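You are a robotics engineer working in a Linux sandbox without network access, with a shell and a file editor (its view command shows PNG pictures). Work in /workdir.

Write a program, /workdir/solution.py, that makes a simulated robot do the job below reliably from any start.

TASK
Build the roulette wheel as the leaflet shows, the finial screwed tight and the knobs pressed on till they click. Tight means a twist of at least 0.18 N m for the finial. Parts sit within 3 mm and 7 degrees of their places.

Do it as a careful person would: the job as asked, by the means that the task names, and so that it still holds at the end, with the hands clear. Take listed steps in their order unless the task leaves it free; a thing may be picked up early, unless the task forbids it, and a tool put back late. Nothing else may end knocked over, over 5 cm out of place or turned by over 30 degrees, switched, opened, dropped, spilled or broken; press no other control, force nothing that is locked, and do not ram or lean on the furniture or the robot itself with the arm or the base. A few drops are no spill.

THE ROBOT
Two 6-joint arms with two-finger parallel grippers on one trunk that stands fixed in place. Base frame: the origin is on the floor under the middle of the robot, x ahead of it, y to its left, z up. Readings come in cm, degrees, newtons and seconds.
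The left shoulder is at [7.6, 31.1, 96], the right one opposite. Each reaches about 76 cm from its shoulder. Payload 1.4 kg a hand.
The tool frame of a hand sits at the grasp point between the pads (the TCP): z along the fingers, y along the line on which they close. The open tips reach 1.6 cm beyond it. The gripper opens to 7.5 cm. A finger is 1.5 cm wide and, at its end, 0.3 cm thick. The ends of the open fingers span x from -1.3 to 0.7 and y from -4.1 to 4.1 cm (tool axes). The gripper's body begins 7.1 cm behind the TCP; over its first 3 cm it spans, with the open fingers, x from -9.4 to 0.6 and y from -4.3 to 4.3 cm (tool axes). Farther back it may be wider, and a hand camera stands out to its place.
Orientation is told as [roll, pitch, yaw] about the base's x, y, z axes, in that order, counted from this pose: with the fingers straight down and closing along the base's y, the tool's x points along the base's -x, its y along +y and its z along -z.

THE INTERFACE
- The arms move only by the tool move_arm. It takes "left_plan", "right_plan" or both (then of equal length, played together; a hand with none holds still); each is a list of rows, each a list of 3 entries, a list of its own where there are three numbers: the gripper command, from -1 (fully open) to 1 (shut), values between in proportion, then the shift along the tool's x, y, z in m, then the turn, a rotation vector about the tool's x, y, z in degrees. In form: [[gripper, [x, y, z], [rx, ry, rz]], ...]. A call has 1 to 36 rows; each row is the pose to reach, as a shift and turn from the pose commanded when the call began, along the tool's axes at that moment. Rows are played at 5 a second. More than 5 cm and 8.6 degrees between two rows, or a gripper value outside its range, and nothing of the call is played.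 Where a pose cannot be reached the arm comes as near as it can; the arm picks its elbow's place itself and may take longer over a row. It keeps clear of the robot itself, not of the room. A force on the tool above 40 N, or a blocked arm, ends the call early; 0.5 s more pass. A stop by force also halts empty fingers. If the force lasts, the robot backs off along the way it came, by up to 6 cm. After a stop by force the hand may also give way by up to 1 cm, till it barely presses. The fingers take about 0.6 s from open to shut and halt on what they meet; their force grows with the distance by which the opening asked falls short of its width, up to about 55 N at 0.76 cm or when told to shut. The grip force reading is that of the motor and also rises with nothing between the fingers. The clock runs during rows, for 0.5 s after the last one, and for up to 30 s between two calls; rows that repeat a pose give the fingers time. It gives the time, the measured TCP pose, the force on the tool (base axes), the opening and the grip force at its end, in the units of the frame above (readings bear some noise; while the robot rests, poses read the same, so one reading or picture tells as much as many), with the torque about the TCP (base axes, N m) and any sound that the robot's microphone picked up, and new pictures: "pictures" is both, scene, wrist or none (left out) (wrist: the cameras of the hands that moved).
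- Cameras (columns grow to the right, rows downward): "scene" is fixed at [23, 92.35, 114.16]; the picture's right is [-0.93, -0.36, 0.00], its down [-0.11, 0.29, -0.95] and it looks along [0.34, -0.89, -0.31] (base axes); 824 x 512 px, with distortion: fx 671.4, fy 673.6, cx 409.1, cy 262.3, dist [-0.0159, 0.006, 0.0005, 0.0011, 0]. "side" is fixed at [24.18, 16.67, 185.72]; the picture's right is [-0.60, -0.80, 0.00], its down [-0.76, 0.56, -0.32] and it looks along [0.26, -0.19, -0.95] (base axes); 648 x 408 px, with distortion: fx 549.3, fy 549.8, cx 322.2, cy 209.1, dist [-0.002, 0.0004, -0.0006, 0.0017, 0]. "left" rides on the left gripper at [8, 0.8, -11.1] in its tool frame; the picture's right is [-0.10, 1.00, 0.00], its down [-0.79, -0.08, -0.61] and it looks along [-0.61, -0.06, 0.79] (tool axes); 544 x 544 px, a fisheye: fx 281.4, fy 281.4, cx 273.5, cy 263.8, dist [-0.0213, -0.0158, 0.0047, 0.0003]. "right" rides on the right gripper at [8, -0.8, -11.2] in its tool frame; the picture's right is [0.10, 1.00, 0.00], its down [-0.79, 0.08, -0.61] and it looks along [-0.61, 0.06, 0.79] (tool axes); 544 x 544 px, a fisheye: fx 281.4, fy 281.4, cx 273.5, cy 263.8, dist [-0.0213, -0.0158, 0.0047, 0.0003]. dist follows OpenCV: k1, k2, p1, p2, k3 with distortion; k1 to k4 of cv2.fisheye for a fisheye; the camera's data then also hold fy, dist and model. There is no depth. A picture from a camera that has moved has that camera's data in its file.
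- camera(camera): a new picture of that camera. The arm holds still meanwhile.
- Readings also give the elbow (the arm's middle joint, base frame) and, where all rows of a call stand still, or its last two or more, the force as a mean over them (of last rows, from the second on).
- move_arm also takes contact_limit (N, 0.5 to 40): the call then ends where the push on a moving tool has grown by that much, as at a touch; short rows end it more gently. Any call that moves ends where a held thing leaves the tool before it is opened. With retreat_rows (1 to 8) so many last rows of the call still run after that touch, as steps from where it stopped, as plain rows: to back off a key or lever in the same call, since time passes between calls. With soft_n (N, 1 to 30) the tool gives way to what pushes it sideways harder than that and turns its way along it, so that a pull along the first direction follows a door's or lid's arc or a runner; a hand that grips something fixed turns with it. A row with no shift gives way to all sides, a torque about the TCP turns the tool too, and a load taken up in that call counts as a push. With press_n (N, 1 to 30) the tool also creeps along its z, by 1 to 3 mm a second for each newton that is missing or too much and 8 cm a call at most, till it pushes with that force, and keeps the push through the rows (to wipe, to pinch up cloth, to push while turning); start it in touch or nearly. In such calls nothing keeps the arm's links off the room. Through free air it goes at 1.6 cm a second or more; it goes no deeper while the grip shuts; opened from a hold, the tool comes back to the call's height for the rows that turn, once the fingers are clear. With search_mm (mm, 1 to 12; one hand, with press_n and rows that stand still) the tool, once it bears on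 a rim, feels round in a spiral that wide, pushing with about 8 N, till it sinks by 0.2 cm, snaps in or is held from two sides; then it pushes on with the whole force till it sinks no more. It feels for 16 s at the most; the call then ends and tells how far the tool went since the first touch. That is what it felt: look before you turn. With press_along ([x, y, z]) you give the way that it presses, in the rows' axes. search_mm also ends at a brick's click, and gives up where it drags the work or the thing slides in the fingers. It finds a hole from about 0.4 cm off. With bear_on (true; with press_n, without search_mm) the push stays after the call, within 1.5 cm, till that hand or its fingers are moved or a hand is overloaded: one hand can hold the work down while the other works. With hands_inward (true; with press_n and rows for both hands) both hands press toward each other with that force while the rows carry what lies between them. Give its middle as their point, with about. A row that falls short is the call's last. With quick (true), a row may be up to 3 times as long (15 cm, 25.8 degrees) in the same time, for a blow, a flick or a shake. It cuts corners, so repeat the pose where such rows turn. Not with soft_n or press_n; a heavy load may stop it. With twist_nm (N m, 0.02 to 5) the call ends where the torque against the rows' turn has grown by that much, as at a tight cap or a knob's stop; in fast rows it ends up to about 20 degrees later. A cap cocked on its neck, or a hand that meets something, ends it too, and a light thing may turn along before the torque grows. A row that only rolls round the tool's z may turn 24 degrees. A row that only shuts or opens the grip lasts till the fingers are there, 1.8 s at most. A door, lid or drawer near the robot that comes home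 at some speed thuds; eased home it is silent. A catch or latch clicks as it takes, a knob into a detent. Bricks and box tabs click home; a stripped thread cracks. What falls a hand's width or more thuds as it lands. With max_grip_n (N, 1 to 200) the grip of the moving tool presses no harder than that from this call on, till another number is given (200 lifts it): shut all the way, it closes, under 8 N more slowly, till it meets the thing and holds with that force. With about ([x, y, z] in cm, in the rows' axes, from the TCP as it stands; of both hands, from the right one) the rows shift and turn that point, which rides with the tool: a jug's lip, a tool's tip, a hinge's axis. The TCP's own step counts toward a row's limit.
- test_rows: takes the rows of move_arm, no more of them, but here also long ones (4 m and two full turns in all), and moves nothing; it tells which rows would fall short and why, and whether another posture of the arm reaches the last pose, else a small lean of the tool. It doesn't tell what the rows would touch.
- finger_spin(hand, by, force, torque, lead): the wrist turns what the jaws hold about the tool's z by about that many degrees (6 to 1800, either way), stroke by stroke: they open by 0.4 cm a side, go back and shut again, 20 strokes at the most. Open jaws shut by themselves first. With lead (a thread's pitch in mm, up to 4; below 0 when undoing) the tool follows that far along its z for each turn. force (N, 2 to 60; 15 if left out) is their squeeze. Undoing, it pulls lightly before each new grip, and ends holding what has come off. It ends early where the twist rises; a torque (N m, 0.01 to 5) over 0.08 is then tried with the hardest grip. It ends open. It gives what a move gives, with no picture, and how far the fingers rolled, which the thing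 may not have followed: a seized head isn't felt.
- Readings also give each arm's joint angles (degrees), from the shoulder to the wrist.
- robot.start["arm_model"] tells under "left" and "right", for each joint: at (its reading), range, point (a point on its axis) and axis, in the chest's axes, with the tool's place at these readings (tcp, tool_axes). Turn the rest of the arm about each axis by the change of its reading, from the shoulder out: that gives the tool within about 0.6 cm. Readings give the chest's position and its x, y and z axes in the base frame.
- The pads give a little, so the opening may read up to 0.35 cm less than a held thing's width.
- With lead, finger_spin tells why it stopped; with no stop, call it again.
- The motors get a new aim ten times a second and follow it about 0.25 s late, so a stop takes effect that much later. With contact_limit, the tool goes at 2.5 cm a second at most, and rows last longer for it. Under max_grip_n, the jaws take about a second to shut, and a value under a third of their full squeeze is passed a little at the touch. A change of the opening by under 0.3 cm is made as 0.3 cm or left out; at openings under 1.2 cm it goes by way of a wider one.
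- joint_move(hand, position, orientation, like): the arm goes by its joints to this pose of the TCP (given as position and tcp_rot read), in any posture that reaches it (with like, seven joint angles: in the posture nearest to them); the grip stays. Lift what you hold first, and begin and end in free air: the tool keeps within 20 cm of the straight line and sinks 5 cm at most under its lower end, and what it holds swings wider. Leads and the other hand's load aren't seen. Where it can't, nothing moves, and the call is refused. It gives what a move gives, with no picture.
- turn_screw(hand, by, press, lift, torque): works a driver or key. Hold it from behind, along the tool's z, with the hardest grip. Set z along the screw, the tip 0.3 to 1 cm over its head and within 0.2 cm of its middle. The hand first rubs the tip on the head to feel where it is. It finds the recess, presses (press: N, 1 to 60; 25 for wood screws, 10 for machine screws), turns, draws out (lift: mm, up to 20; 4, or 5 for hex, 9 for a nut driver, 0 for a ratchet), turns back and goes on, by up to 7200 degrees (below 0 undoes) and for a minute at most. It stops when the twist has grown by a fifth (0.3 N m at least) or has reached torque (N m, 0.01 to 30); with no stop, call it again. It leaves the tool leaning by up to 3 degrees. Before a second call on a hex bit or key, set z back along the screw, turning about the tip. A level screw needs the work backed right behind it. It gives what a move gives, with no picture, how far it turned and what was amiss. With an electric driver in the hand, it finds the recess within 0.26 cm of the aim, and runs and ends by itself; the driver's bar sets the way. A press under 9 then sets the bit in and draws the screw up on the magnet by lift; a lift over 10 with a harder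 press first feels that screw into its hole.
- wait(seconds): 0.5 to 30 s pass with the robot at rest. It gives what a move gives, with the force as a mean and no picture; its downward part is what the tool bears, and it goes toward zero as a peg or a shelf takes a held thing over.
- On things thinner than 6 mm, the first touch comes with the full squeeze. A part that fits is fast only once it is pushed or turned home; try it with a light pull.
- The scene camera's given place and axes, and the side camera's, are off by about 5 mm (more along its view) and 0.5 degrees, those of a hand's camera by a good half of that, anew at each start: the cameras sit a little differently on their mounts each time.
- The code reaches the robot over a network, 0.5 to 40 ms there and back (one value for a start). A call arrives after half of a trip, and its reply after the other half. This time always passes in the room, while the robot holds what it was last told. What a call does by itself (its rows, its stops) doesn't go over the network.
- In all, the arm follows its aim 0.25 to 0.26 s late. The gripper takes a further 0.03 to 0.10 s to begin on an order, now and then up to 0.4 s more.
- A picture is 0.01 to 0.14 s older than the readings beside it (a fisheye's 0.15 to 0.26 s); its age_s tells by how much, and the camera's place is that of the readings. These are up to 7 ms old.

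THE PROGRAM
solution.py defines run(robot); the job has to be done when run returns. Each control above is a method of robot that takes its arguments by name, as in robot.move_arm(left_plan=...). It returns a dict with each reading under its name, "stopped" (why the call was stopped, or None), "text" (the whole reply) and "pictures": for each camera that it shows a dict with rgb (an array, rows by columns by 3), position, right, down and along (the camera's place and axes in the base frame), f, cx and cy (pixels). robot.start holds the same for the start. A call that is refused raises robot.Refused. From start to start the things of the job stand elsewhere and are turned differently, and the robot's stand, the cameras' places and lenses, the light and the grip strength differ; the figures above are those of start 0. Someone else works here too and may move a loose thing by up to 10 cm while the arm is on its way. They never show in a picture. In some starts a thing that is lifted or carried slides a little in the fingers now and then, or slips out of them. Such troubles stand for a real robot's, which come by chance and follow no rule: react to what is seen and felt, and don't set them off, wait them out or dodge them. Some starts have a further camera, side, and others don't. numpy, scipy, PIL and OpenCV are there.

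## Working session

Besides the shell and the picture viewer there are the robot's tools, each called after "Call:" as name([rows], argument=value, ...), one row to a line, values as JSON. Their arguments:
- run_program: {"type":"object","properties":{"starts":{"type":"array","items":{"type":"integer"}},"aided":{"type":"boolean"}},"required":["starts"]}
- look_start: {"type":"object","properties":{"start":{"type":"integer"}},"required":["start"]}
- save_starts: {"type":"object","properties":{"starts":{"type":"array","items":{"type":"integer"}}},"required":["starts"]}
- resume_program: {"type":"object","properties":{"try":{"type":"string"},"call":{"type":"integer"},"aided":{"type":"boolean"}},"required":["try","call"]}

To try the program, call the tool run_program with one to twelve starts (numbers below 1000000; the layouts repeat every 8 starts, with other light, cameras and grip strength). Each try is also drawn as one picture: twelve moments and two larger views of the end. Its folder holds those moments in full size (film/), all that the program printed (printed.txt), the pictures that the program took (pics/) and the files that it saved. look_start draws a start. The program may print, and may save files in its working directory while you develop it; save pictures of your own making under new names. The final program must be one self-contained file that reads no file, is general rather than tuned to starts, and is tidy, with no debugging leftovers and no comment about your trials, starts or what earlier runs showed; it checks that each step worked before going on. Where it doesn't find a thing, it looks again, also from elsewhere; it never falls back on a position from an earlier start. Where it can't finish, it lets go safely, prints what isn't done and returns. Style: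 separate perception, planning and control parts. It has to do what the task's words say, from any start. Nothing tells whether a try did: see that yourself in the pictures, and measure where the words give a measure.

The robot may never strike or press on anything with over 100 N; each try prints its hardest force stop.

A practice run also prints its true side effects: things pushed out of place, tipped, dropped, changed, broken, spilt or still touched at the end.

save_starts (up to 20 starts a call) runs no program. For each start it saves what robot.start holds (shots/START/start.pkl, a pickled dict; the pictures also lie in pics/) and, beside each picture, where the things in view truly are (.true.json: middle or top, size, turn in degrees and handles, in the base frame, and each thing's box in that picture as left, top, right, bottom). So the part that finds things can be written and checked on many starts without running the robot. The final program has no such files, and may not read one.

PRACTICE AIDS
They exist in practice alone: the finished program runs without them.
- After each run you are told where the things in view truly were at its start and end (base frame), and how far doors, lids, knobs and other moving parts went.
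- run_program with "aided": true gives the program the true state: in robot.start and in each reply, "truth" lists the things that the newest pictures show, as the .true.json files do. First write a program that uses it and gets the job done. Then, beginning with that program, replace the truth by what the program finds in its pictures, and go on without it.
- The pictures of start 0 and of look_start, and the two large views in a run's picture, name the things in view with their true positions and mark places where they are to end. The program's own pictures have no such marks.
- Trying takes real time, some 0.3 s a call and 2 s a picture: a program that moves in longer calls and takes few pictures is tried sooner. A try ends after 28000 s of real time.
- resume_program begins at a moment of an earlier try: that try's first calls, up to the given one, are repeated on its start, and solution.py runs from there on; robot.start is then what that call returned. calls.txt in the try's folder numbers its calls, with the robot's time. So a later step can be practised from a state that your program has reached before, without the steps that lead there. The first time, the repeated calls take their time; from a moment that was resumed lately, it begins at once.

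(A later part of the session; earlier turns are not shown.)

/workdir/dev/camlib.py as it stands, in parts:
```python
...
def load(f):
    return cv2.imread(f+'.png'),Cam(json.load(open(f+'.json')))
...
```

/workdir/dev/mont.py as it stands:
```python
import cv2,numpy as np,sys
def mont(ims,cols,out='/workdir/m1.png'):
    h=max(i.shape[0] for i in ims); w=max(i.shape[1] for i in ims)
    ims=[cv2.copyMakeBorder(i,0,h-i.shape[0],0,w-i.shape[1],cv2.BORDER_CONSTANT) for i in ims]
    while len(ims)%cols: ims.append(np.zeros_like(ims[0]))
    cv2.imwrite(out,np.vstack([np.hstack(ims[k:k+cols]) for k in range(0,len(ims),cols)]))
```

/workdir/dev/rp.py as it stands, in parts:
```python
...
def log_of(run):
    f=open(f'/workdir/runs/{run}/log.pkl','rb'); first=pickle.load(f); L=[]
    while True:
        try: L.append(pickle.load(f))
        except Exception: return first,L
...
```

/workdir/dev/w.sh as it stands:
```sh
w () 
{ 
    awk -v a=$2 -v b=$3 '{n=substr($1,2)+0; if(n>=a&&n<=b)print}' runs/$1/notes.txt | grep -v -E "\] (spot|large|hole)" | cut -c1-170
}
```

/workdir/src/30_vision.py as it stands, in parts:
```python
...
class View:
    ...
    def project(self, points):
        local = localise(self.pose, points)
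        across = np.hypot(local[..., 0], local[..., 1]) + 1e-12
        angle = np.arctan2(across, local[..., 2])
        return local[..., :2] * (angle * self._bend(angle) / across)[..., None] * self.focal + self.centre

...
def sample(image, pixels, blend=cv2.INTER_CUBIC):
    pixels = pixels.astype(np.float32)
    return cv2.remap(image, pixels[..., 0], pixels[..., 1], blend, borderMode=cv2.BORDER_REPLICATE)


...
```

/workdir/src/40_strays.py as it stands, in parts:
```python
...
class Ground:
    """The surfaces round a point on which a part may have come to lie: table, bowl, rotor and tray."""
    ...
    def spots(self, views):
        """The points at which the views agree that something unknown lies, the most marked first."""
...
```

Call:
run_program(starts=[130,132,136,137,131,133], aided=true)

```text
start 130: the program ran to its end; ended at 267 s after 121 calls; force stops 0; side effects: none; picture: runs/045_start130/film.png
truly, at the start (base frame, cm): roulette bowl middle [34.1, -30.6, 76.8], turned -91.0 degrees; ball bearing middle [17.6, -7.5, 74.5], turned -86.0 degrees; roulette rotor middle [42.3, -59.8, 79.0], turned -89.0 degrees; turret middle [28.1, -7.8, 75.7], turned -94.0 degrees; handle cross middle [43.6, -6.9, 74.7], turned -18.0 degrees; ball deflector middle [22.8, -51.2, 76.0], turned -100.0 degrees; ball deflector middle [22.0, -55.7, 76.0], turned -100.0 degrees; ball deflector middle [21.2, -60.3, 76.0], turned -100.0 degrees; ball deflector middle [20.4, -64.8, 76.0], turned -100.0 degrees; ball deflector middle [27.7, -52.1, 76.0], turned -100.0 degrees; ball deflector middle [26.9, -56.6, 76.0], turned -100.0 degrees; ball deflector middle [26.1, -61.2, 76.0], turned -100.0 degrees; ball deflector middle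 [25.3, -65.7, 76.0], turned -100.0 degrees; finial middle [18.2, 0.9, 75.7], turned -86.0 degrees; handle knob middle [26.8, -12.2, 74.9], turned -75.0 degrees; handle knob middle [40.9, 8.2, 74.9], turned -94.0 degrees
truly, at the end (base frame, cm): roulette bowl middle [34.1, -30.6, 76.8], turned -91.0 degrees; ball bearing middle [17.6, -7.5, 74.5], turned -86.0 degrees; roulette rotor middle [42.3, -59.8, 79.0], turned -89.0 degrees; turret middle [28.1, -7.8, 75.7], turned -94.0 degrees; handle cross middle [43.6, -6.9, 74.7], turned -18.0 degrees; ball deflector middle [22.8, -51.2, 76.0], turned -100.0 degrees; ball deflector middle [22.0, -55.7, 76.0], turned -100.0 degrees; ball deflector middle [21.2, -60.3, 76.0], turned -100.0 degrees; ball deflector middle [20.4, -64.8, 76.0], turned -100.0 degrees; ball deflector middle [27.7, -52.1, 76.0], turned -100.0 degrees; ball deflector middle [26.9, -56.6, 76.0], turned -100.0 degrees; ball deflector middle [26.1, -61.2, 76.0], turned -100.0 degrees; ball deflector middle [25.3, -65.7, 76.0], turned -100.0 degrees; finial middle [18.2, 0.9, 75.7], turned -86.0 degrees; handle knob middle [26.8, -12.2, 74.9], turned -75.0 degrees; handle knob middle [40.9, 8.2, 74.9], turned -94.0 degrees
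Stopped, as the right arm was stopped: out of reach. Not done: deflector, deflector, deflector, deflector, deflector, deflector, deflector, deflector, bearing, rotor, turret, cross, finial, knob, knob, knob, knob, tightening the finial.

start 132: the program ran to its end; ended at 917 s after 400 calls; force stops 0; side effects: none; picture: runs/045_start132/film.png
truly, at the start (base frame, cm): roulette bowl middle [45.7, 2.4, 76.8], turned -46.0 degrees; ball bearing middle [22.5, 9.0, 74.5], turned -54.0 degrees; roulette rotor middle [72.7, -15.3, 79.0], turned -39.0 degrees; turret middle [26.4, 15.0, 75.7], turned -63.0 degrees; handle cross middle [33.6, 23.0, 74.7], turned 0.0 degrees; ball deflector middle [50.3, -26.1, 76.0], turned -41.0 degrees; ball deflector middle [53.8, -29.1, 76.0], turned -41.0 degrees; ball deflector middle [57.3, -32.1, 76.0], turned -41.0 degrees; ball deflector middle [60.7, -35.1, 76.0], turned -41.0 degrees; ball deflector middle [53.6, -22.3, 76.0], turned -41.0 degrees; ball deflector middle [57.0, -25.3, 76.0], turned -41.0 degrees; ball deflector middle [60.5, -28.3, 76.0], turned -41.0 degrees; ball deflector middle [64.0, -31.3, 76.0], turned -41.0 degrees; finial middle [18.4, 5.9, 75.7], turned -54.0 degrees; handle knob middle [18.1, 15.0, 74.9], turned -52.0 degrees; handle knob middle [24.1, 35.5, 74.9], turned -17.0 degrees
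truly, at the end (base frame, cm): roulette bowl middle [45.7, 2.4, 76.8], turned -46.0 degrees; ball bearing middle [22.5, 9.0, 74.5], turned -54.0 degrees; roulette rotor middle [72.7, -15.3, 79.0], turned -39.0 degrees; turret middle [26.4, 15.0, 75.7], turned -63.0 degrees; handle cross middle [33.6, 23.0, 74.7], turned 0.0 degrees; ball deflector middle [38.3, -7.3, 78.4], turned 175.0 degrees; ball deflector middle [46.0, 13.5, 78.0], turned 89.0 degrees; ball deflector middle [56.8, 2.1, 78.0], turned -2.0 degrees; ball deflector middle [62.3, -23.1, 75.0], turned -28.0 degrees; ball deflector middle [49.6, -15.1, 75.0], turned 29.0 degrees; ball deflector middle [53.3, -5.7, 78.0], turned 44.0 degrees; ball deflector middle [53.4, 3.2, 76.0], turned 55.0 degrees; ball deflector middle [45.4, -8.8, 78.0], turned 89.0 degrees; finial middle [18.4, 5.9, 75.7], turned -54.0 degrees; handle knob middle [18.1, 15.0, 74.9], turned -52.0 degrees; handle knob middle [24.1, 35.5, 74.9], turned -17.0 degrees
Stopped, as no arm can bring the deflector to its seat. Not done: deflector, deflector, deflector, deflector, bearing, rotor, turret, cross, finial, knob, knob, knob, knob, tightening the finial.

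start 136: the program ran to its end; ended at 963 s after 430 calls; force stops 0; side effects: none; picture: runs/045_start136/film.png
truly, at the start (base frame, cm): roulette bowl middle [59.9, 4.3, 76.8], turned -91.0 degrees; ball bearing middle [49.1, 28.6, 74.5], turned -85.0 degrees; roulette rotor middle [67.3, -22.5, 79.0], turned -92.0 degrees; turret middle [42.5, 28.5, 75.7], turned -119.0 degrees; handle cross middle [65.0, 27.5, 74.7], turned -45.0 degrees; ball deflector middle [48.8, -19.2, 76.0], turned -89.0 degrees; ball deflector middle [48.9, -23.8, 76.0], turned -89.0 degrees; ball deflector middle [48.9, -28.4, 76.0], turned -89.0 degrees; ball deflector middle [49.0, -33.0, 76.0], turned -89.0 degrees; ball deflector middle [53.8, -19.2, 76.0], turned -89.0 degrees; ball deflector middle [53.9, -23.8, 76.0], turned -89.0 degrees; ball deflector middle [53.9, -28.4, 76.0], turned -89.0 degrees; ball deflector middle [54.0, -33.0, 76.0], turned -89.0 degrees; finial middle [46.6, 34.2, 75.7], turned -92.0 degrees; handle knob middle [55.0, 36.3, 74.9], turned -78.0 degrees; handle knob middle [56.8, 44.2, 74.9], turned -95.0 degrees
truly, at the end (base frame, cm): roulette bowl middle [50.4, 5.1, 76.8], turned 153.0 degrees; ball bearing middle [49.1, 28.6, 74.5], turned -85.0 degrees; roulette rotor middle [67.3, -22.5, 79.0], turned -92.0 degrees; turret middle [42.5, 28.5, 75.7], turned -119.0 degrees; handle cross middle [65.0, 27.5, 74.7], turned -45.0 degrees; ball deflector middle [43.7, -9.5, 74.6], turned 75.0 degrees; ball deflector middle [49.7, -20.6, 76.6], turned -99.0 degrees; ball deflector middle [39.8, 1.6, 78.0], turned -162.0 degrees; ball deflector middle [40.4, 10.1, 78.0], turned 64.0 degrees; ball deflector middle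 [55.4, 15.1, 78.0], turned 153.0 degrees; ball deflector middle [46.9, 15.7, 78.0], turned 108.0 degrees; ball deflector middle [60.4, 0.1, 78.0], turned -116.0 degrees; ball deflector middle [45.4, -4.8, 78.0], turned 153.0 degrees; finial middle [46.6, 34.2, 75.7], turned -92.0 degrees; handle knob middle [55.0, 36.3, 74.9], turned -78.0 degrees; handle knob middle [56.8, 44.2, 74.9], turned -95.0 degrees
Stopped, as no arm can bring the deflector to its seat. Not done: deflector, deflector, bearing, rotor, turret, cross, finial, knob, knob, knob, knob, tightening the finial.

start 137: the program ran to its end; ended at 1128 s after 474 calls; force stops 0; side effects: rw bearing is still touched; picture: runs/045_start137/film.png
truly, at the start (base frame, cm): roulette bowl middle [47.4, 4.2, 76.8], turned -45.0 degrees; ball bearing middle [17.7, 12.0, 74.5], turned -66.0 degrees; roulette rotor middle [71.6, -11.0, 79.0], turned -41.0 degrees; turret middle [27.6, 14.7, 75.7], turned -43.0 degrees; handle cross middle [33.5, 22.9, 74.7], turned -23.0 degrees; ball deflector middle [53.6, -22.8, 76.0], turned -48.0 degrees; ball deflector middle [56.7, -26.2, 76.0], turned -48.0 degrees; ball deflector middle [59.8, -29.6, 76.0], turned -48.0 degrees; ball deflector middle [62.8, -33.0, 76.0], turned -48.0 degrees; ball deflector middle [57.3, -19.4, 76.0], turned -48.0 degrees; ball deflector middle [60.4, -22.9, 76.0], turned -48.0 degrees; ball deflector middle [63.5, -26.3, 76.0], turned -48.0 degrees; ball deflector middle [66.6, -29.7, 76.0], turned -48.0 degrees; finial middle [23.7, 7.0, 75.7], turned -18.0 degrees; handle knob middle [17.4, 20.2, 74.9], turned -43.0 degrees; handle knob middle [20.9, 18.1, 74.9], turned -16.0 degrees
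truly, at the end (base frame, cm): roulette bowl middle [44.4, -4.9, 76.8], turned 10.0 degrees; ball bearing middle [43.6, -6.3, 90.8], turned -78.0 degrees; roulette rotor middle [71.6, -11.0, 79.0], turned -41.0 degrees; turret middle [27.6, 14.7, 75.7], turned -43.0 degrees; handle cross middle [33.5, 22.9, 74.7], turned -23.0 degrees; ball deflector middle [55.4, -3.0, 78.0], turned 100.0 degrees; ball deflector middle [35.3, 1.4, 78.0], turned 145.0 degrees; ball deflector middle [53.6, -11.3, 78.0], turned 145.0 degrees; ball deflector middle [50.8, 4.2, 78.0], turned 56.0 degrees; ball deflector middle [46.4, -15.9, 78.0], turned 10.0 degrees; ball deflector middle [38.1, -14.1, 78.0], turned 55.0 degrees; ball deflector middle [33.5, -6.9, 78.0], turned 99.0 degrees; ball deflector middle [42.5, 6.1, 78.0], turned 10.0 degrees; finial middle [23.7, 7.0, 75.7], turned -18.0 degrees; handle knob middle [17.4, 20.2, 74.9], turned -43.0 degrees; handle knob middle [20.9, 18.1, 74.9], turned -16.0 degrees
_off()
    ~~~~~~~~~~~~~^^
  File "solution.py", line 2860, in back_off
    self.cell.rise(arm, 4)
    ~~~~~~~~~~~~~~^^^^^^^^
  File "solution.py", line 2240, in rise
    arm.settle(Space(self.world, arm).highest(arm.hand, height), 0.6, 0.6)
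                                              ^^^^^^^^
  File "solution.py", line 2122, in hand
    return self.model.hand(self.joints)
           ~~~~~~~~~~~~~~~^^^^^^^^^^^^^
  File "solution.py", line 845, in hand
    true = joints + offsets + gains * joints
           ~~~~~~~^~~~~~~~~
TypeError: unsupported operand type(s) for +: 'NoneType' and 'float'

start 131: the program ran to its end; ended at 2637 s after 1222 calls; force stops 1, the hardest at 40 N; side effects: none; picture: runs/045_start131/film.png
truly, at the start (base frame, cm): roulette bowl middle [33.0, -30.8, 76.8], turned -89.0 degrees; ball bearing middle [22.3, -5.6, 74.5], turned -118.0 degrees; roulette rotor middle [42.9, -61.1, 79.0], turned -94.0 degrees; turret middle [29.3, -6.4, 75.7], turned -73.0 degrees; handle cross middle [42.5, -4.9, 74.7], turned -10.0 degrees; ball deflector middle [20.3, -52.5, 76.0], turned -84.0 degrees; ball deflector middle [20.8, -57.1, 76.0], turned -84.0 degrees; ball deflector middle [21.2, -61.7, 76.0], turned -84.0 degrees; ball deflector middle [21.7, -66.3, 76.0], turned -84.0 degrees; ball deflector middle [25.3, -52.0, 76.0], turned -84.0 degrees; ball deflector middle [25.7, -56.6, 76.0], turned -84.0 degrees; ball deflector middle [26.2, -61.2, 76.0], turned -84.0 degrees; ball deflector middle [26.6, -65.8, 76.0], turned -84.0 degrees; finial middle [21.7, 2.2, 75.7], turned -79.0 degrees; handle knob middle [33.5, -3.7, 74.9], turned -86.0 degrees; handle knob middle [40.5, 9.4, 74.9], turned -102.0 degrees
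truly, at the end (base frame, cm): roulette bowl middle [33.0, -30.2, 76.8], turned -130.0 degrees; ball bearing middle [33.0, -30.3, 75.5], turned -142.0 degrees; roulette rotor middle [32.9, -30.2, 81.0], turned 121.0 degrees; turret middle [32.9, -30.2, 82.1], turned 84.0 degrees; handle cross middle [32.8, -30.3, 84.5], turned 128.0 degrees; ball deflector middle [33.9, -41.4, 78.0], turned -85.0 degrees; ball deflector middle [32.1, -19.1, 78.0], turned -85.0 degrees; ball deflector middle [21.9, -31.1, 78.0], turned 5.0 degrees; ball deflector middle [41.5, -37.4, 78.0], turned -131.0 degrees; ball deflector middle [24.5, -23.0, 78.0], turned 50.0 degrees; ball deflector middle [40.2, -21.7, 78.0], turned -40.0 degrees; ball deflector middle [25.7, -38.7, 78.0], turned -41.0 degrees; ball deflector middle [44.1, -29.3, 78.0], turned 5.0 degrees; finial middle [32.9, -30.2, 86.7], turned 19.0 degrees; handle knob middle [29.2, -33.1, 85.3], turned 180.0 degrees; handle knob middle [35.7, -33.9, 85.3], turned -156.0 degrees
The wheel is built.

start 133: the program ran to its end; ended at 1138 s after 534 calls; force stops 0; side effects: none; picture: runs/045_start133/film.png
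truly, at the start (base frame, cm): roulette bowl middle [32.8, -30.3, 76.8], turned -91.0 degrees; ball bearing middle [24.6, -5.4, 74.5], turned -119.0 degrees; roulette rotor middle [43.0, -58.8, 79.0], turned -90.0 degrees; turret middle [29.2, -11.8, 75.7], turned -83.0 degrees; handle cross middle [45.7, -6.5, 74.7], turned -51.0 degrees; ball deflector middle [24.5, -50.3, 76.0], turned -104.0 degrees; ball deflector middle [23.3, -54.7, 76.0], turned -104.0 degrees; ball deflector middle [22.2, -59.2, 76.0], turned -104.0 degrees; ball deflector middle [21.0, -63.6, 76.0], turned -104.0 degrees; ball deflector middle [29.3, -51.5, 76.0], turned -104.0 degrees; ball deflector middle [28.2, -56.0, 76.0], turned -104.0 degrees; ball deflector middle [27.0, -60.4, 76.0], turned -104.0 degrees; ball deflector middle [25.9, -64.9, 76.0], turned -104.0 degrees; finial middle [19.9, -11.7, 75.7], turned -106.0 degrees; handle knob middle [30.9, -2.9, 74.9], turned -66.0 degrees; handle knob middle [17.0, -5.1, 74.9], turned -126.0 degrees
truly, at the end (base frame, cm): roulette bowl middle [32.5, -32.0, 76.8], turned -146.0 degrees; ball bearing middle [32.6, -32.0, 75.5], turned 174.0 degrees; roulette rotor middle [32.5, -32.0, 81.0], turned -53.0 degrees; turret middle [32.5, -32.0, 82.1], turned -126.0 degrees; handle cross middle [32.4, -32.0, 84.5], turned -50.0 degrees; ball deflector middle [23.3, -38.3, 78.0], turned -56.0 degrees; ball deflector middle [43.5, -34.1, 78.0], turned -11.0 degrees; ball deflector middle [34.6, -21.0, 78.0], turned -101.0 degrees; ball deflector middle [38.8, -41.2, 78.0], turned 34.0 degrees; ball deflector middle [26.2, -22.8, 78.0], turned 34.0 degrees; ball deflector middle [41.7, -25.7, 78.0], turned -56.0 degrees; ball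 deflector middle [30.4, -42.9, 78.0], turned -101.0 degrees; ball deflector middle [21.6, -29.9, 78.0], turned -11.0 degrees; finial middle [41.2, -32.7, 79.2], turned 170.0 degrees; handle knob middle [30.9, -2.9, 74.9], turned -66.0 degrees; handle knob middle [17.0, -5.1, 74.9], turned -126.0 degrees
^^^^^^^^^^^
  File "solution.py", line 1084, in __init__
    self.odd = np.take_along_axis(np.sort(layers, axis=0), (0.4 * count).astype(int)[None], 0)[0]
               ~~~~~~~~~~~~~~~~~~^^^^^^^^^^^^^^^^^^^^^^^^^^^^^^^^^^^^^^^^^^^^^^^^^^^^^^^^^^^^^
    return arr[_make_along_axis_idx(arr_shape, indices, axis)]
           ~~~^^^^^^^^^^^^^^^^^^^^^^^^^^^^^^^^^^^^^^^^^^^^^^^^
IndexError: index 0 is out of bounds for axis 0 with size 0
```

```bash
cd /workdir; for d in 130 132 136 137 131 133; do echo == $d; grep -E "TROUBLE|STOPPED|SHORT|REFUSED|SLID|no shot|END|DROP|\] stray|\] home|\] marks|set down" runs/045_start$d/notes.txt | sed 's/ <advance.*//; s/ [0-9]*s\]/]/' | cut -c1-190 | uniq -f1 | head -24; done
```

```text
== 130
[71] TROUBLE the deflector has not been seen fetch:2793
[85] marks [[42.38, -23.98, 78.01, 0.41], [26.88, -23.48, 78.01, 0.39], [34.63, -20.48, 78.01, 0.39], [33.63, -30.98, 75.31, 0.38], [25.88, -38.98, 78.01, 0.35]]
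[94] home deflector 0.68 [ 0.04  0.37 -0.25  3.12  0.97  1.62]
[94] stray deflector [ 42.38 -23.98  78.01] [ 43.18 -23.47  78.5 ] [0.87 0.44 0.23] [0.67 0.67 0.69 0.64 0.67 0.6  0.69 0.7  0.75 0.75 0.71 0.8  0.74 0.72 0.77 0.9  0.7  0.71 0.79 0.72]
[94] TROUBLE no arm can bring the deflector to its seat fetch:2801
[118] SHORT right hand out of reach, approached as far as the arm can: row 2 (row 2: joint 4 at its end (1 is at the shoulder); short by 0.4 cm and 0.0 degrees)
[118] TROUBLE the right arm was stopped: out of reach play:2163 <settle:2181 <rise:2240 <back_off:2860 <recover:2864
[120] SHORT right hand out of reach, approached as far as the arm can: row 3 (row 3: joint 4 at its end (1 is at the shoulder); short by 0.8 cm and 2.0 degrees)
[120] TROUBLE the right arm was stopped: out of reach play:2163 <settle:2181 <rise:2240 <back_off:2860 <recover:2864
[121] END
== 132
[83] DROP deflector 0.35 [ 62.49 -22.37  81.12]
[85] TROUBLE the deflector was dropped on purpose travel:2981 <go:2229 <seat:2496 <put:2472 <fetch:2804
[99] marks [[78.71, -19.13, 75.79, 0.48], [53.21, -5.38, 78.19, 0.41], [57.96, -2.63, 79.49, 0.33], [52.46, -9.88, 80.09, 0.31], [48.46, -1.38, 75.49, 0.3]]
[105] stray deflector [ 78.71 -19.13  75.79] [ 76.11 -19.22  75.55] [0.61 0.36 0.71] [0.81 0.8  0.83 0.85 0.84 0.87 0.83 0.81 0.   0.84 0.86 0.82 0.84 0.86 0.9  0.83 0.85 0.91 0.83 0.92]
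[140] DROP deflector 0.70 [53.34  3.81 84.52]
[142] TROUBLE the deflector was dropped on purpose travel:2981 <go:2229 <seat:2496 <put:2472 <fetch:2804
[157] marks [[45.67, 3.53, 75.46, 0.44], [45.67, 14.03, 78.16, 0.4], [37.92, 10.78, 78.16, 0.4], [53.42, 4.03, 75.46, 0.36], [38.42, -0.97, 75.46, 0.36]]
[166] stray deflector [45.67  3.53 75.46] [46.52  2.94 76.98] [-0.55 -0.01 -0.84] [0.69 0.64 0.64 0.64 0.54 0.69 0.72 0.68 0.71 0.85 0.61 0.83 0.61 0.63 0.65 0.65 0.74 0.74 0.63 0.54]
[169] TROUBLE the deflector is not where it was look:2402 <approach:2423 <take:2435 <fetch:2803
[183] marks [[45.52, 3.19, 78.46, 0.41], [53.27, -0.31, 75.46, 0.4], [53.27, 3.94, 75.46, 0.4], [38.02, 10.94, 78.16, 0.37], [53.77, 10.69, 78.16, 0.37]]
[192] stray deflector [45.52  3.19 78.46] [47.04  2.73 80.  ] [-0.49  0.24 -0.84] [0.65 0.66 0.68 0.67 0.71 0.61 0.65 0.59 0.7  0.68 0.79 0.74 0.6  0.6  0.62 0.61 0.69 0.66 0.69 0.67]
[215] TROUBLE the deflector is not where it was look:2402 <approach:2427 <take:2435 <fetch:2803
[230] marks [[44.99, 2.06, 75.46, 0.45], [45.49, -8.19, 78.16, 0.41], [53.99, 3.56, 75.46, 0.36], [37.74, -4.94, 78.16, 0.34], [53.24, -5.19, 78.16, 0.34]]
[240] stray deflector [44.99  2.06 75.46] [46.16  2.41 76.94] [-0.44  0.31 -0.84] [0.58 0.57 0.59 0.6  0.66 0.68 0.65 0.62 0.7  0.71 0.64 0.78 0.53 0.67 0.66 0.66 0.67 0.71 0.66 0.68]
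[279] DROP deflector 0.93 [37.66 -4.67 84.16]
[281] TROUBLE the deflector was dropped on purpose travel:2981 <go:2229 <seat:2496 <put:2472 <fetch:2804
[292] home deflector 0.57 [-0.04  0.04  0.17 -1.31  3.29  4.99]
[292] stray deflector [37.81 -4.73 77.35] [37.79 -4.64 78.19] [-0.6  -0.8  -0.08] [0.55 0.55 0.58 0.57 0.78 0.71 0.89 0.22 0.   0.   0.   0.   0.67 0.64 0.75 0.72 0.7  0.66 0.63 0.64]
[330] DROP deflector 0.55 [ 49.74 -14.24  81.09]
[332] TROUBLE the deflector was dropped on purpose travel:2981 <go:2229 <seat:2496 <put:2472 <fetch:2804
[346] marks [[53.43, 0.71, 75.44, 0.38], [65.43, -14.79, 75.89, 0.37], [53.43, 3.21, 75.44, 0.37], [45.43, -8.29, 78.14, 0.36], [34.68, 2.96, 78.14, 0.34]]
[356] stray deflector [53.43  0.71 75.44] [53.97  0.31 77.37] [ 0.6  -0.2  -0.78] [0.68 0.67 0.68 0.74 0.81 0.83 0.84 0.79 0.82 0.75 0.86 0.76 0.82 0.82 0.79 0.84 0.8  0.79 0.72 0.83]
[383] TROUBLE no arm can bring the deflector to its seat fetch:2801
[400] END
== 136
[84] DROP deflector 0.80 [ 57.81 -10.43  83.27]
[86] TROUBLE the deflector was dropped on purpose travel:2981 <go:2229 <seat:2496 <put:2472 <fetch:2804
[99] home deflector 0.57 [ 0.13 -0.05  0.12 -0.71 -0.35 -1.11]
[99] stray deflector [59.33 -7.83 77.2 ] [ 59.31 -10.1   77.77] [ 0.09  1.   -0.03] [0.7  0.69 0.61 0.6  0.36 0.   0.76 0.86 0.   0.   0.   0.   0.62 0.85 0.78 0.66 0.69 0.7  0.66 0.79]
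[143] DROP deflector 0.25 [ 49.25 -21.29  80.09]
[145] TROUBLE the deflector was dropped on purpose travel:2981 <go:2229 <seat:2496 <put:2472 <fetch:2804
[159] marks [[65.84, -31.63, 75.6, 0.45], [51.59, -4.63, 77.99, 0.4], [66.84, -4.88, 77.89, 0.35], [61.34, -27.88, 75.7, 0.3], [59.59, -22.38, 75.7, 0.27]]
[168] stray deflector [ 65.84 -31.63  75.6 ] [ 66.51 -31.18  77.38] [ 0.52 -0.39 -0.76] [0.58 0.59 0.48 0.49 0.47 0.55 0.51 0.5  0.59 0.67 0.75 0.75 0.62 0.61 0.43 0.55 0.44 0.46 0.54 0.52]
[218] DROP deflector 0.60 [ 57.98 -18.32  80.83]
[220] TROUBLE the deflector was dropped on purpose travel:2981 <go:2229 <seat:2496 <put:2472 <fetch:2804
[234] marks [[46.82, -12.97, 74.2, 0.63], [66.07, -30.72, 75.7, 0.43], [51.82, 1.28, 75.3, 0.34], [72.07, -25.47, 75.7, 0.31], [62.32, 1.78, 77.9, 0.31]]
[243] stray deflector [ 46.82 -12.97  74.2 ] [ 46.72 -12.06  74.85] [-0.18 -0.97 -0.16] [0.55 0.55 0.52 0.54 0.91 0.91 0.6  0.79 0.73 0.82 0.7  0.87 0.68 0.84 0.79 0.63 0.43 0.38 0.56 0.45]
[258] set down deflector [ 0.23 -0.13 -0.01] 90.17
[276] set down deflector [ 0.26 -0.06  0.19] 0.26
[404] TROUBLE no arm can bring the deflector to its seat fetch:2801
[430] END
== 137
[125] TROUBLE the deflector does not seem to sit in its seat confirm:2575 <seat:2515 <put:2472 <fetch:2804
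[138] home deflector 0.95 [ 0.88 -1.12  0.6   7.62  0.97 -3.88]
[138] stray deflector [46.47 15.55 77.32] [47.42 14.45 77.95] [-0.01 -0.12  0.99] [0.61 0.61 0.94 0.94 0.68 0.92 0.6  0.56 0.   0.   0.   0.   0.55 0.89 0.76 0.71 0.72 0.72 0.62 0.77]
[195] TROUBLE the deflector does not go into its seat seat:2506 <put:2472 <fetch:2804
[357] DROP bearing 0.50 [34.75 -0.69 90.84]
[359] TROUBLE the bearing was dropped on purpose travel:2981 <go:2229 <seat:2496 <put:2472 <fetch:2804
[373] marks [[40.76, -6.3, 75.44, 0.43], [42.76, -4.8, 75.44, 0.34], [45.76, 3.7, 75.44, 0.31], [31.76, -13.55, 79.94, 0.28], [51.76, 6.95, 80.04, 0.28]]
[382] stray bearing [40.76 -6.3  75.44] [40.89 -5.96 75.35] [0.01 0.   1.  ] [0.89 0.89 0.89 0.89 0.54 0.47 0.44 0.47]
[393] DROP bearing 0.90 [42.77 -4.85 80.75]
[395] TROUBLE the bearing was dropped on purpose travel:2981 <go:2229 <seat:2496 <put:2472 <fetch:2804
[406] home bearing 0.43 [0. 0. 0. 0. 0. 0.]
[406] stray bearing [43.64 -4.63 75.34] [41.75 -5.63 76.83] [ 0.97  0.23 -0.01] [0.44 0.42 0.43 0.44 0.45 0.93 0.93 0.5 ]
[417] TROUBLE there is no free way for the arm route:1576 <travel:2223 <travel:2982 <go:2229 <set_down:2477
[424] set down bearing [ 0.16 -0.27  0.04] 87.08
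[438] SLID 0.93 0.83 [ 0.16  0.   -0.16 -0.03  3.34 -0.16]
[438] TROUBLE there is no free way for the arm route:1576 <travel:2223 <travel:2982 <go:2229 <set_down:2477
[445] set down bearing [ 0.03 -0.    0.06] 86.88
[458] TROUBLE there is no free way for the arm route:1576 <travel:2223 <travel:2982 <go:2229 <set_down:2477
[460] TROUBLE a place cannot be got at route:1555 <travel:2223 <travel:2982 <go:2229 <set_down:2477
[472] TROUBLE a place is out of reach aim_for:2138 <paced:2170 <settle:2181 <rise:2240 <back_off:2860
    real_run(r); note('END')
== 131
[274] DROP bearing 0.80 [ 33.33 -21.82  81.35]
[276] TROUBLE the bearing was dropped on purpose travel:2981 <go:2229 <seat:2496 <put:2472 <fetch:2804
[290] marks [[33.83, -25.76, 75.37, 0.41], [44.58, -38.51, 79.47, 0.36], [30.33, -16.76, 79.57, 0.35], [42.83, -30.01, 75.37, 0.35], [37.08, -16.76, 79.37, 0.34]]
[299] stray bearing [ 33.83 -25.76  75.37] [ 33.27 -26.    75.37] [0. 0. 1.] [0.88 0.89 0.89 0.89 0.66 0.68 0.65 0.69]
[355] DROP turret 0.85 [ 34.56 -26.51  88.75]
[357] TROUBLE the turret was dropped on purpose travel:2981 <go:2229 <seat:2496 <put:2472 <fetch:2804
[368] home turret 0.63 [0. 0. 0. 0. 0. 0.]
[368] stray turret [ 34.05 -30.02  80.87] [ 34.05 -30.02  80.87] [0. 0. 1.] [0.63 0.63 0.63 0.64 0.61 0.53 0.6  0.55 0.57 0.57 0.57 0.56]
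[372] SHORT right hand out of reach, approached as far as the arm can: row 4 (row 4: the arm would meet the robot's body; short by 2.6 cm and 4.0 degrees)
[372] no shot the right arm was stopped: out of reach
[378] marks [[38.22, -36.15, 77.87, 0.41], [35.22, -22.15, 77.87, 0.4], [28.47, -16.9, 80.17, 0.33], [42.22, -40.9, 79.57, 0.33], [27.47, -28.65, 77.97, 0.32]]
[387] stray turret [ 38.22 -36.15  77.87] [ 40.32 -34.05  79.53] [-0.7  -0.7  -0.14] [0.59 0.6  0.59 0.59 0.62 0.54 0.59 0.57 0.58 0.58 0.57 0.58]
[396] stray turret [ 35.22 -22.15  77.87] [ 35.11 -24.19  79.08] [ 0.05  0.98 -0.17] [0.59 0.59 0.59 0.6  0.86 0.63 0.59 0.6  0.62 0.61 0.61 0.61]
[416] set down turret [ 0.08  0.02 -0.1 ] 98.02
[465] TROUBLE the turret is not where it was take:2443 <fetch:2803
[479] marks [[49.71, -46.97, 74.42, 0.59], [59.96, -39.72, 74.42, 0.55], [38.21, -36.22, 77.87, 0.38], [37.96, -43.97, 80.17, 0.35], [41.46, -29.97, 77.87, 0.25]]
[488] stray turret [ 49.71 -46.97  74.42] [ 49.88 -44.89  76.12] [-0.46 -0.87 -0.18] [0.67 0.66 0.68 0.66 0.85 0.72 0.68 0.71 0.68 0.72 0.66 0.67]
[534] TROUBLE the turret is not where it was take:2443 <fetch:2803
[548] marks [[49.93, -46.73, 74.42, 0.58], [59.93, -39.73, 74.42, 0.54], [38.18, -36.23, 77.87, 0.38], [37.93, -43.98, 80.17, 0.36], [47.68, -31.73, 79.77, 0.29]]
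[557] stray turret [ 49.93 -46.73  74.42] [ 49.97 -44.91  76.12] [-0.43 -0.89 -0.16] [0.67 0.68 0.68 0.67 0.66 0.86 0.7  0.67 0.7  0.7  0.7  0.71]
[604] TROUBLE the turret is not where it was take:2443 <fetch:2803
[618] marks [[49.91, -46.96, 74.42, 0.59], [60.16, -39.71, 74.42, 0.54], [66.66, -39.71, 74.42, 0.39], [38.41, -36.46, 77.87, 0.39], [47.66, -31.21, 79.67, 0.34]]
[627] stray turret [ 49.91 -46.96  74.42] [ 50.16 -44.88  76.12] [-0.41 -0.89 -0.18] [0.67 0.67 0.67 0.67 0.86 0.87 0.71 0.68 0.69 0.69 0.69 0.71]
[675] TROUBLE the turret is not where it was take:2443 <fetch:2803
== 133
[305] DROP rotor 0.30 [ 43.12 -54.37  83.09]
[307] TROUBLE the rotor was dropped on purpose travel:2981 <go:2229 <seat:2496 <put:2472 <fetch:2804
[399] DROP cross 0.35 [ 43.75 -15.09  83.55]
[401] TROUBLE the cross was dropped on purpose travel:2981 <go:2229 <seat:2496 <put:2472 <fetch:2804
[448] SLID 0.86 0.70 [ 0.11 -0.01  0.47  0.04  0.08  0.19]
[475] DROP finial 0.85 [ 32.8  -31.78  95.01]
[477] TROUBLE the finial was dropped on purpose travel:2981 <go:2229 <seat:2496 <put:2472 <fetch:2804
[488] home finial 0.52 [0. 0. 0. 0. 0. 0.]
[488] stray finial [ 32.49 -31.88  86.3 ] [ 32.39 -31.52  87.79] [-0.29  0.96  0.02] [0.52 0.53 0.52 0.51 0.54 0.53 0.58 0.54]
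[495] SHORT right hand out of reach, approached as far as the arm can: row 8 (row 8: the arm would meet the robot's body; short by 0.4 cm and 1.0 degrees)
[495] no shot the right arm was stopped: out of reach
[498] marks [[37.22, -38.23, 78.0, 0.41], [40.72, -32.48, 78.0, 0.4], [18.22, -31.48, 80.3, 0.36], [18.47, -28.73, 80.3, 0.36], [40.72, -42.98, 80.1, 0.31]]
[507] stray finial [ 37.22 -38.23  78.  ] [ 37.58 -37.17  77.89] [-0.01 -0.05  1.  ] [0.58 0.62 0.65 0.61 0.61 0.62 0.63 0.57]
[516] stray finial [ 40.72 -32.48  78.  ] [ 40.54 -31.06  79.39] [ 0.54 -0.84  0.04] [0.58 0.6  0.59 0.59 0.61 0.64 0.58 0.56]
[520] SHORT right hand out of reach, approached as far as the arm can: row 6 (row 6: the arm would meet the robot's body; short by 0.1 cm and 4.0 degrees)
[520] no shot the right arm was stopped: out of reach
[521] SHORT right hand out of reach, approached as far as the arm can: row 1 (row 1: the arm would meet the robot's body; short by 0.3 cm and 4.0 degrees)
[521] no shot the right arm was stopped: out of reach
[522] SHORT right hand out of reach, approached as far as the arm can: row 1 (row 1: the arm would meet the robot's body; short by 1.1 cm and 4.0 degrees)
[522] no shot the right arm was stopped: out of reach
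[523] SHORT right hand out of reach, approached as far as the arm can: row 1 (row 1: the arm would meet the robot's body; short by 1.1 cm and 4.0 degrees)
[523] no shot the right arm was stopped: out of reach
[524] SHORT right hand out of reach, approached as far as the arm can: row 1 (row 1: the arm would meet the robot's body; short by 1.1 cm and 4.0 degrees)
[524] no shot the right arm was stopped: out of reach
```

```bash
cd /workdir/dev; ls ../runs/045_*/seek_* | tr '\n' ' ' | sed 's#../runs/045_start##g; s#/seek##g; s#.pkl##g'; cat > sk.py <<'E'
exec(open('lib.py').read())
def load_seek(name):
    r,n=name.split('_')[-2:]; run=([x for x in name.split('_')[:-2]] or ['045'])[0]
    class U(pickle.Unpickler):
        def persistent_load(s,k): return globals()[k]
    W,V,p,k=U(open(f'/workdir/runs/{run}_start{r}/seek_{n}.pkl','rb')).load(); return W,V,p,k
E
cat > t16.py <<'E'
exec(open('sk.py').read())
rows=[]
for name in sys.argv[1:]:
    W,V,p,k=load_seek(name); g=Ground(W,p); g.spots(V)
    ims=[(255*(sample(v.rgb,v.project(g.points))[:,:,::-1]/255.)**.7).astype(np.uint8) for v in V[:4]]
    ims+=[0*ims[0]]*(4-len(ims))+[cv2.cvtColor((g.odd*255).astype(np.uint8),cv2.COLOR_GRAY2BGR)]
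    rows.append(cv2.resize(np.hstack(ims),None,fx=2.2,fy=2.2,interpolation=cv2.INTER_CUBIC))
cv2.imwrite('../m1.png',np.vstack(rows))
E
python t16.py 132_99 132_157 136_159 131_378 >/dev/null
```

```text
130_85 130_94 131_1028 131_1045 131_1055 131_1064 131_290 131_299 131_368 131_378 131_387 131_396 131_479 131_488 131_548 131_557 131_618 131_627 131_689 131_698 131_817 131_826 132_105 132_157 132_166 132_183 132_192 132_230 132_240 132_292 132_346 132_356 132_99 133_488 133_498 133_507 133_516 133_524 136_159 136_168 136_234 136_243 136_99 137_138 137_373 137_382 137_406 
```

View /workdir/m1.png

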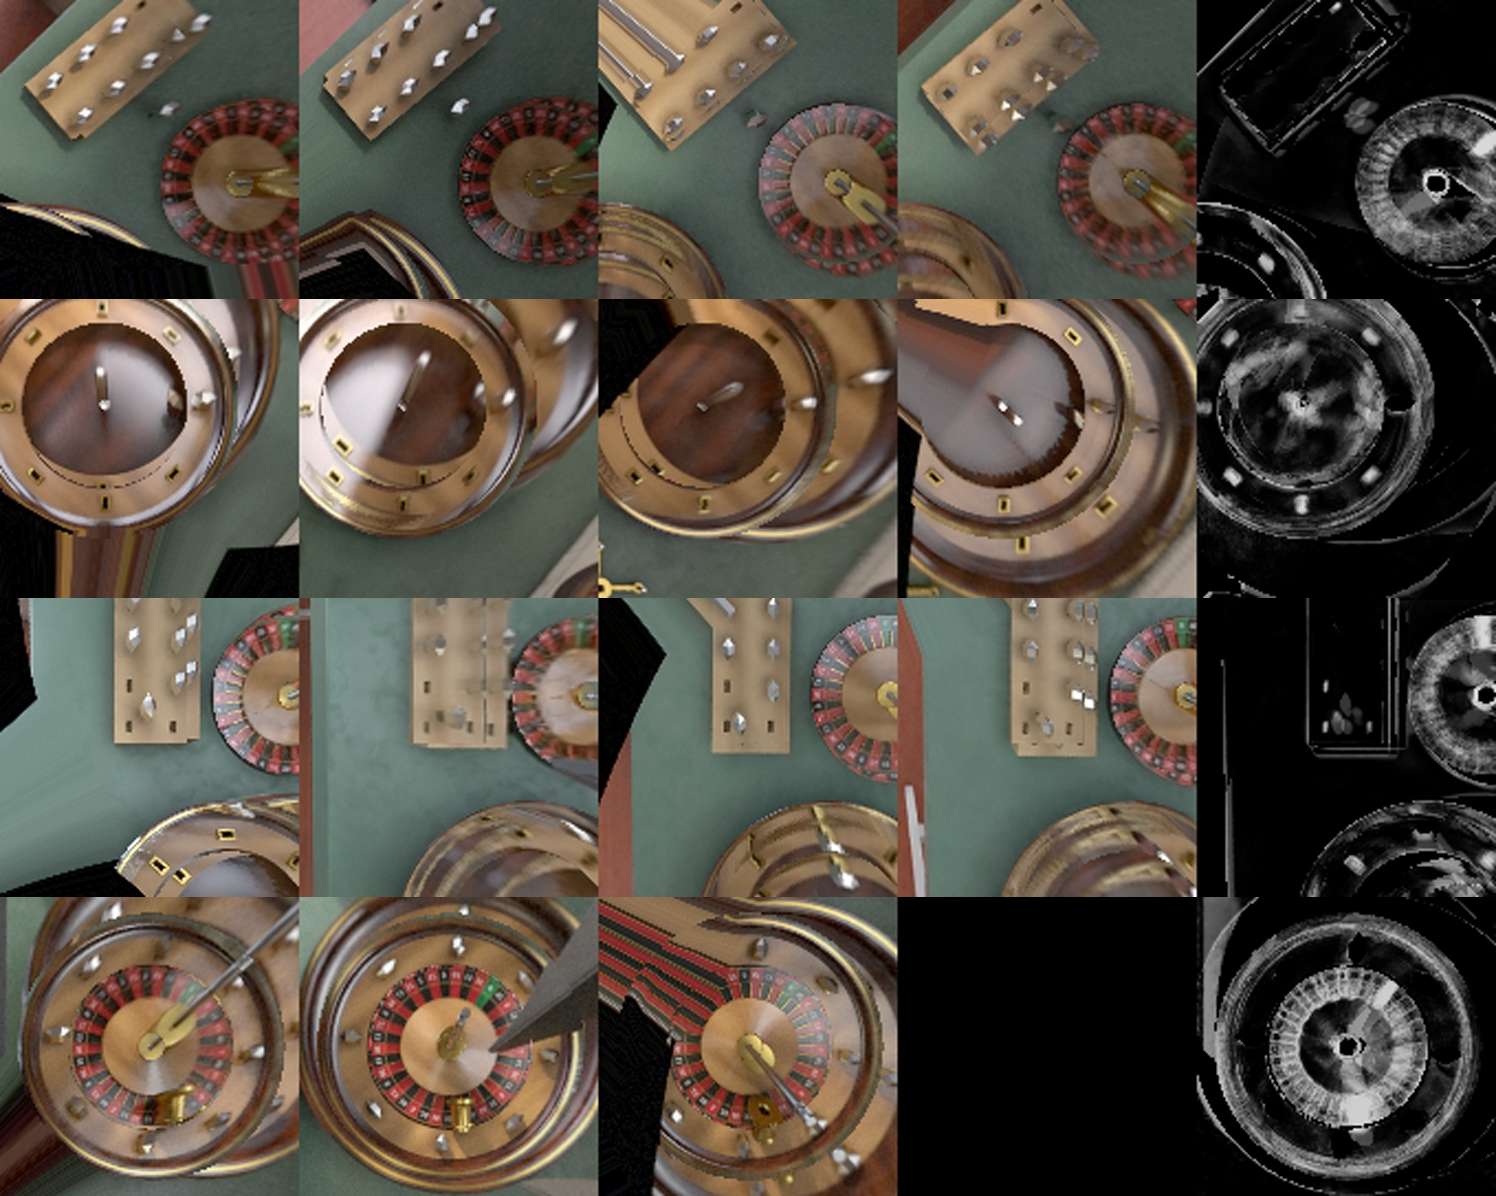

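```bash
cd /workdir; . dev/w.sh; grep -E "large|stock|learn" runs/045_start130/notes.txt | cut -c1-260 | head -12; w 045_start137 105 126; grep -h "large tray" runs/04[345]*/notes.txt | awk '{print $5}' | sort -n | head -12 | tr '\n' ' '; python - <<'E'
import sys; sys.path.insert(0,'/workdir/dev')
from rp import *
for run,idx in (('045_start133',(494,495,496,519,520,521,522)),('045_start131',(371,372,373)),('045_start130',(116,117,118,119,120)),('045_start137',(470,471,472,473,474))):
    f,L=log_of(run)
    for i in idx:
        n,kw,r=L[i-1]
        if n!='camera': print(run[-3:],i,r['right_position'],r['right_tcp_rot'],r['right_joint angles'],r['right_elbow'])
E
```

```text
[33 41s] learn 7 38.70 [0.5 0.4 2.8 2.4 2.  1.9 4.5] [ 34.05 -31.29  74.89] -2.41 1
[33 42s] large rotor 0.90 [ 41.75 -61.  ]
[33 43s] large tray 0.96 [ 23.5 -59.5]
[33 43s] large cross 0.97 [44.   -7.75]
[33 44s] stock [('rot', 41.3, -60.4), ('tra', 23.4, -58.9), ('cro', 43.9, -7.8), ('scr', 66.2, -38.8), ('tur', 28.5, -8.5), ('fin', 18.8, 0.7), ('kno', 27.1, -12.9), ('kno', 24.6, 8.5), ('kno', 41.7, 7.3), ('kno', 23.0, -1.9), ('bea', 40.5, -70.8)]
[71 88s] learn 19 143.31 [4.3 2.7 3.9 2.  2.3 2.1 5.1 3.  1.4 1.1 2.2 2.3 2.7 1.7 3.1 4.5 1.2 2.7 1.9] [ 34.13 -31.48  74.21] -2.86 1
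[71 89s] large rotor 0.35 [ 64.   -27.75]
[71 89s] large tray 0.43 [ 61.5  -28.75]
[71 89s] large cross 0.96 [44.25 -8.25]
[71 91s] stock [('cro', 44.3, -8.2), ('scr', 64.8, -28.2), ('tur', 28.9, -8.6), ('fin', 19.1, 0.6), ('kno', 42.0, 7.1), ('kno', 25.0, 8.5), ('kno', 23.4, -1.9), ('kno', 27.4, -13.1), ('bea', 61.5, -47.0)]
[106 130s] held 0.92 0.74 [-0.02 -0.   -0.    0.05  0.2  -0.45]
[109 136s] held 0.80 0.77 [ 0.    0.01  0.01  0.19  0.86 -0.15]
[109 137s] see bowl 0.88 0.39 [-0.03  0.09  0.07  0.1   0.62  0.2 ]
[111 139s] held 0.82 0.76 [-0.01  0.02  0.    0.    0.23 -0.2 ]
[111 139s] see bowl 0.77 0.38 [ 0.1  -0.   -0.05 -0.01  0.11  0.03]
[116 146s] enter deflector 0.95 [0.06 0.13] 5
[117 150s] enter deflector 0.91 [ 0.06 -0.18] 4
[118 155s] enter deflector 0.87 [ 0.16 -0.2 ] 3
[119 159s] enter deflector 0.63 [ 0.52 -0.17] 2
[120 163s] enter deflector 0.58 [ 0.49 -0.43] 1
[121 167s] enter deflector 0.50 [ 0.54 -0.72] 0
[121 167s] entered deflector 0.50 [ 0.54 -0.72] 0
[125 171s] see bowl 0.71 0.40 [-0.1  -0.11 -0.01 -0.02 -0.03 -0.32]
[125 171s] confirm deflector 0.57 1.00 [-0.1  -0.05 -0.68  1.3   2.91  2.97]
[125 171s] TROUBLE the deflector does not seem to sit in its seat confirm:2575 <seat:2515 <put:2472 <fetch:2804 <advance:2787
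0.43 0.50 0.51 0.79 0.82 0.83 0.84 0.85 0.86 0.86 0.86 0.86 133 495 [28.1, -32.66, 90.97] [1.4, -37.9, -2.9] [-10.1, -36.6, 0.0, 150.7, 28.3, 84.2, -5.7] [-7.5, -27.58, 117.2]
133 496 [32.3, -37.61, 94.5] [1.7, -40.4, 48.0] [-31.8, -4.4, 0.0, 119.5, 58.5, 50.0, -78.1] [6.0, -30.0, 122.3]
133 520 [23.83, -27.79, 88.36] [2.3, -39.4, 22.6] [-5.9, -48.1, 0.0, 160.0, 33.3, 70.2, -23.1] [-11.6, -28.18, 113.59]
133 521 [23.83, -27.78, 88.36] [2.3, -39.4, 22.6] [-5.9, -48.1, 0.0, 160.0, 33.3, 70.2, -23.1] [-11.6, -28.18, 113.59]
133 522 [23.83, -27.78, 88.36] [2.3, -39.4, 22.6] [-5.9, -48.1, 0.0, 160.0, 33.3, 70.2, -23.1] [-11.6, -28.18, 113.59]
131 372 [25.81, -33.07, 91.39] [-2.4, -38.9, -31.9] [4.9, -39.1, 0.0, 149.9, 37.6, 114.1, 30.7] [-8.59, -31.22, 116.49]
131 373 [35.06, -22.84, 91.05] [-2.3, 13.2, -10.5] [9.7, 28.9, 0.0, 87.8, 76.4, 87.7, 19.7] [20.61, -27.51, 119.11]
130 116 [38.25, -18.59, 124.75] [-1.1, -49.4, 31.9] [15.3, 9.8, 0.0, 34.1, 87.8, 78.6, -10.9] [12.31, -28.3, 121.98]
130 117 [38.25, -18.59, 124.76] [-1.1, -49.4, 31.9] [15.3, 9.8, 0.0, 34.1, 87.8, 78.6, -10.9] [12.31, -28.3, 121.98]
130 118 [38.22, -18.55, 125.0] [-1.2, -49.6, 32.0] [15.4, 10.3, 0.0, 32.6, 88.4, 78.6, -10.9] [12.49, -28.21, 121.99]
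130 119 [38.22, -18.55, 124.99] [-1.2, -49.6, 32.0] [15.4, 10.3, 0.0, 32.6, 88.4, 78.6, -10.9] [12.49, -28.21, 121.99]
130 120 [38.17, -18.61, 125.13] [-1.4, -50.3, 32.1] [15.3, 9.4, 0.0, 34.0, 87.3, 78.5, -10.9] [12.1, -28.3, 122.01]
137 470 [28.94, -49.75, 98.55] [-1.2, -4.8, -44.0] [-40.4, 12.0, 0.0, 89.4, 73.9, 91.5, 3.6] [11.7, -34.91, 121.78]
137 471 [28.94, -49.75, 98.56] [-1.2, -4.8, -44.0] [-40.4, 12.0, 0.0, 89.4, 73.9, 91.5, 3.6] [11.7, -34.91, 121.78]
137 472 [28.94, -49.75, 98.56] [-1.2, -4.8, -44.0] [-40.4, 12.0, 0.0, 89.4, 73.9, 91.5, 3.6] [11.7, -34.91, 121.78]
137 473 [28.94, -49.75, 98.56] [-1.2, -4.8, -44.0] [-40.4, 12.0, 0.0, 89.4, 73.9, 91.5, 3.6] [11.7, -34.91, 121.78]
137 474 [28.94, -49.75, 98.56] [-1.2, -4.9, -44.0] [-40.4, 12.0, 0.0, 89.4, 73.9, 91.5, 3.6] [11.7, -34.91, 121.78]
```

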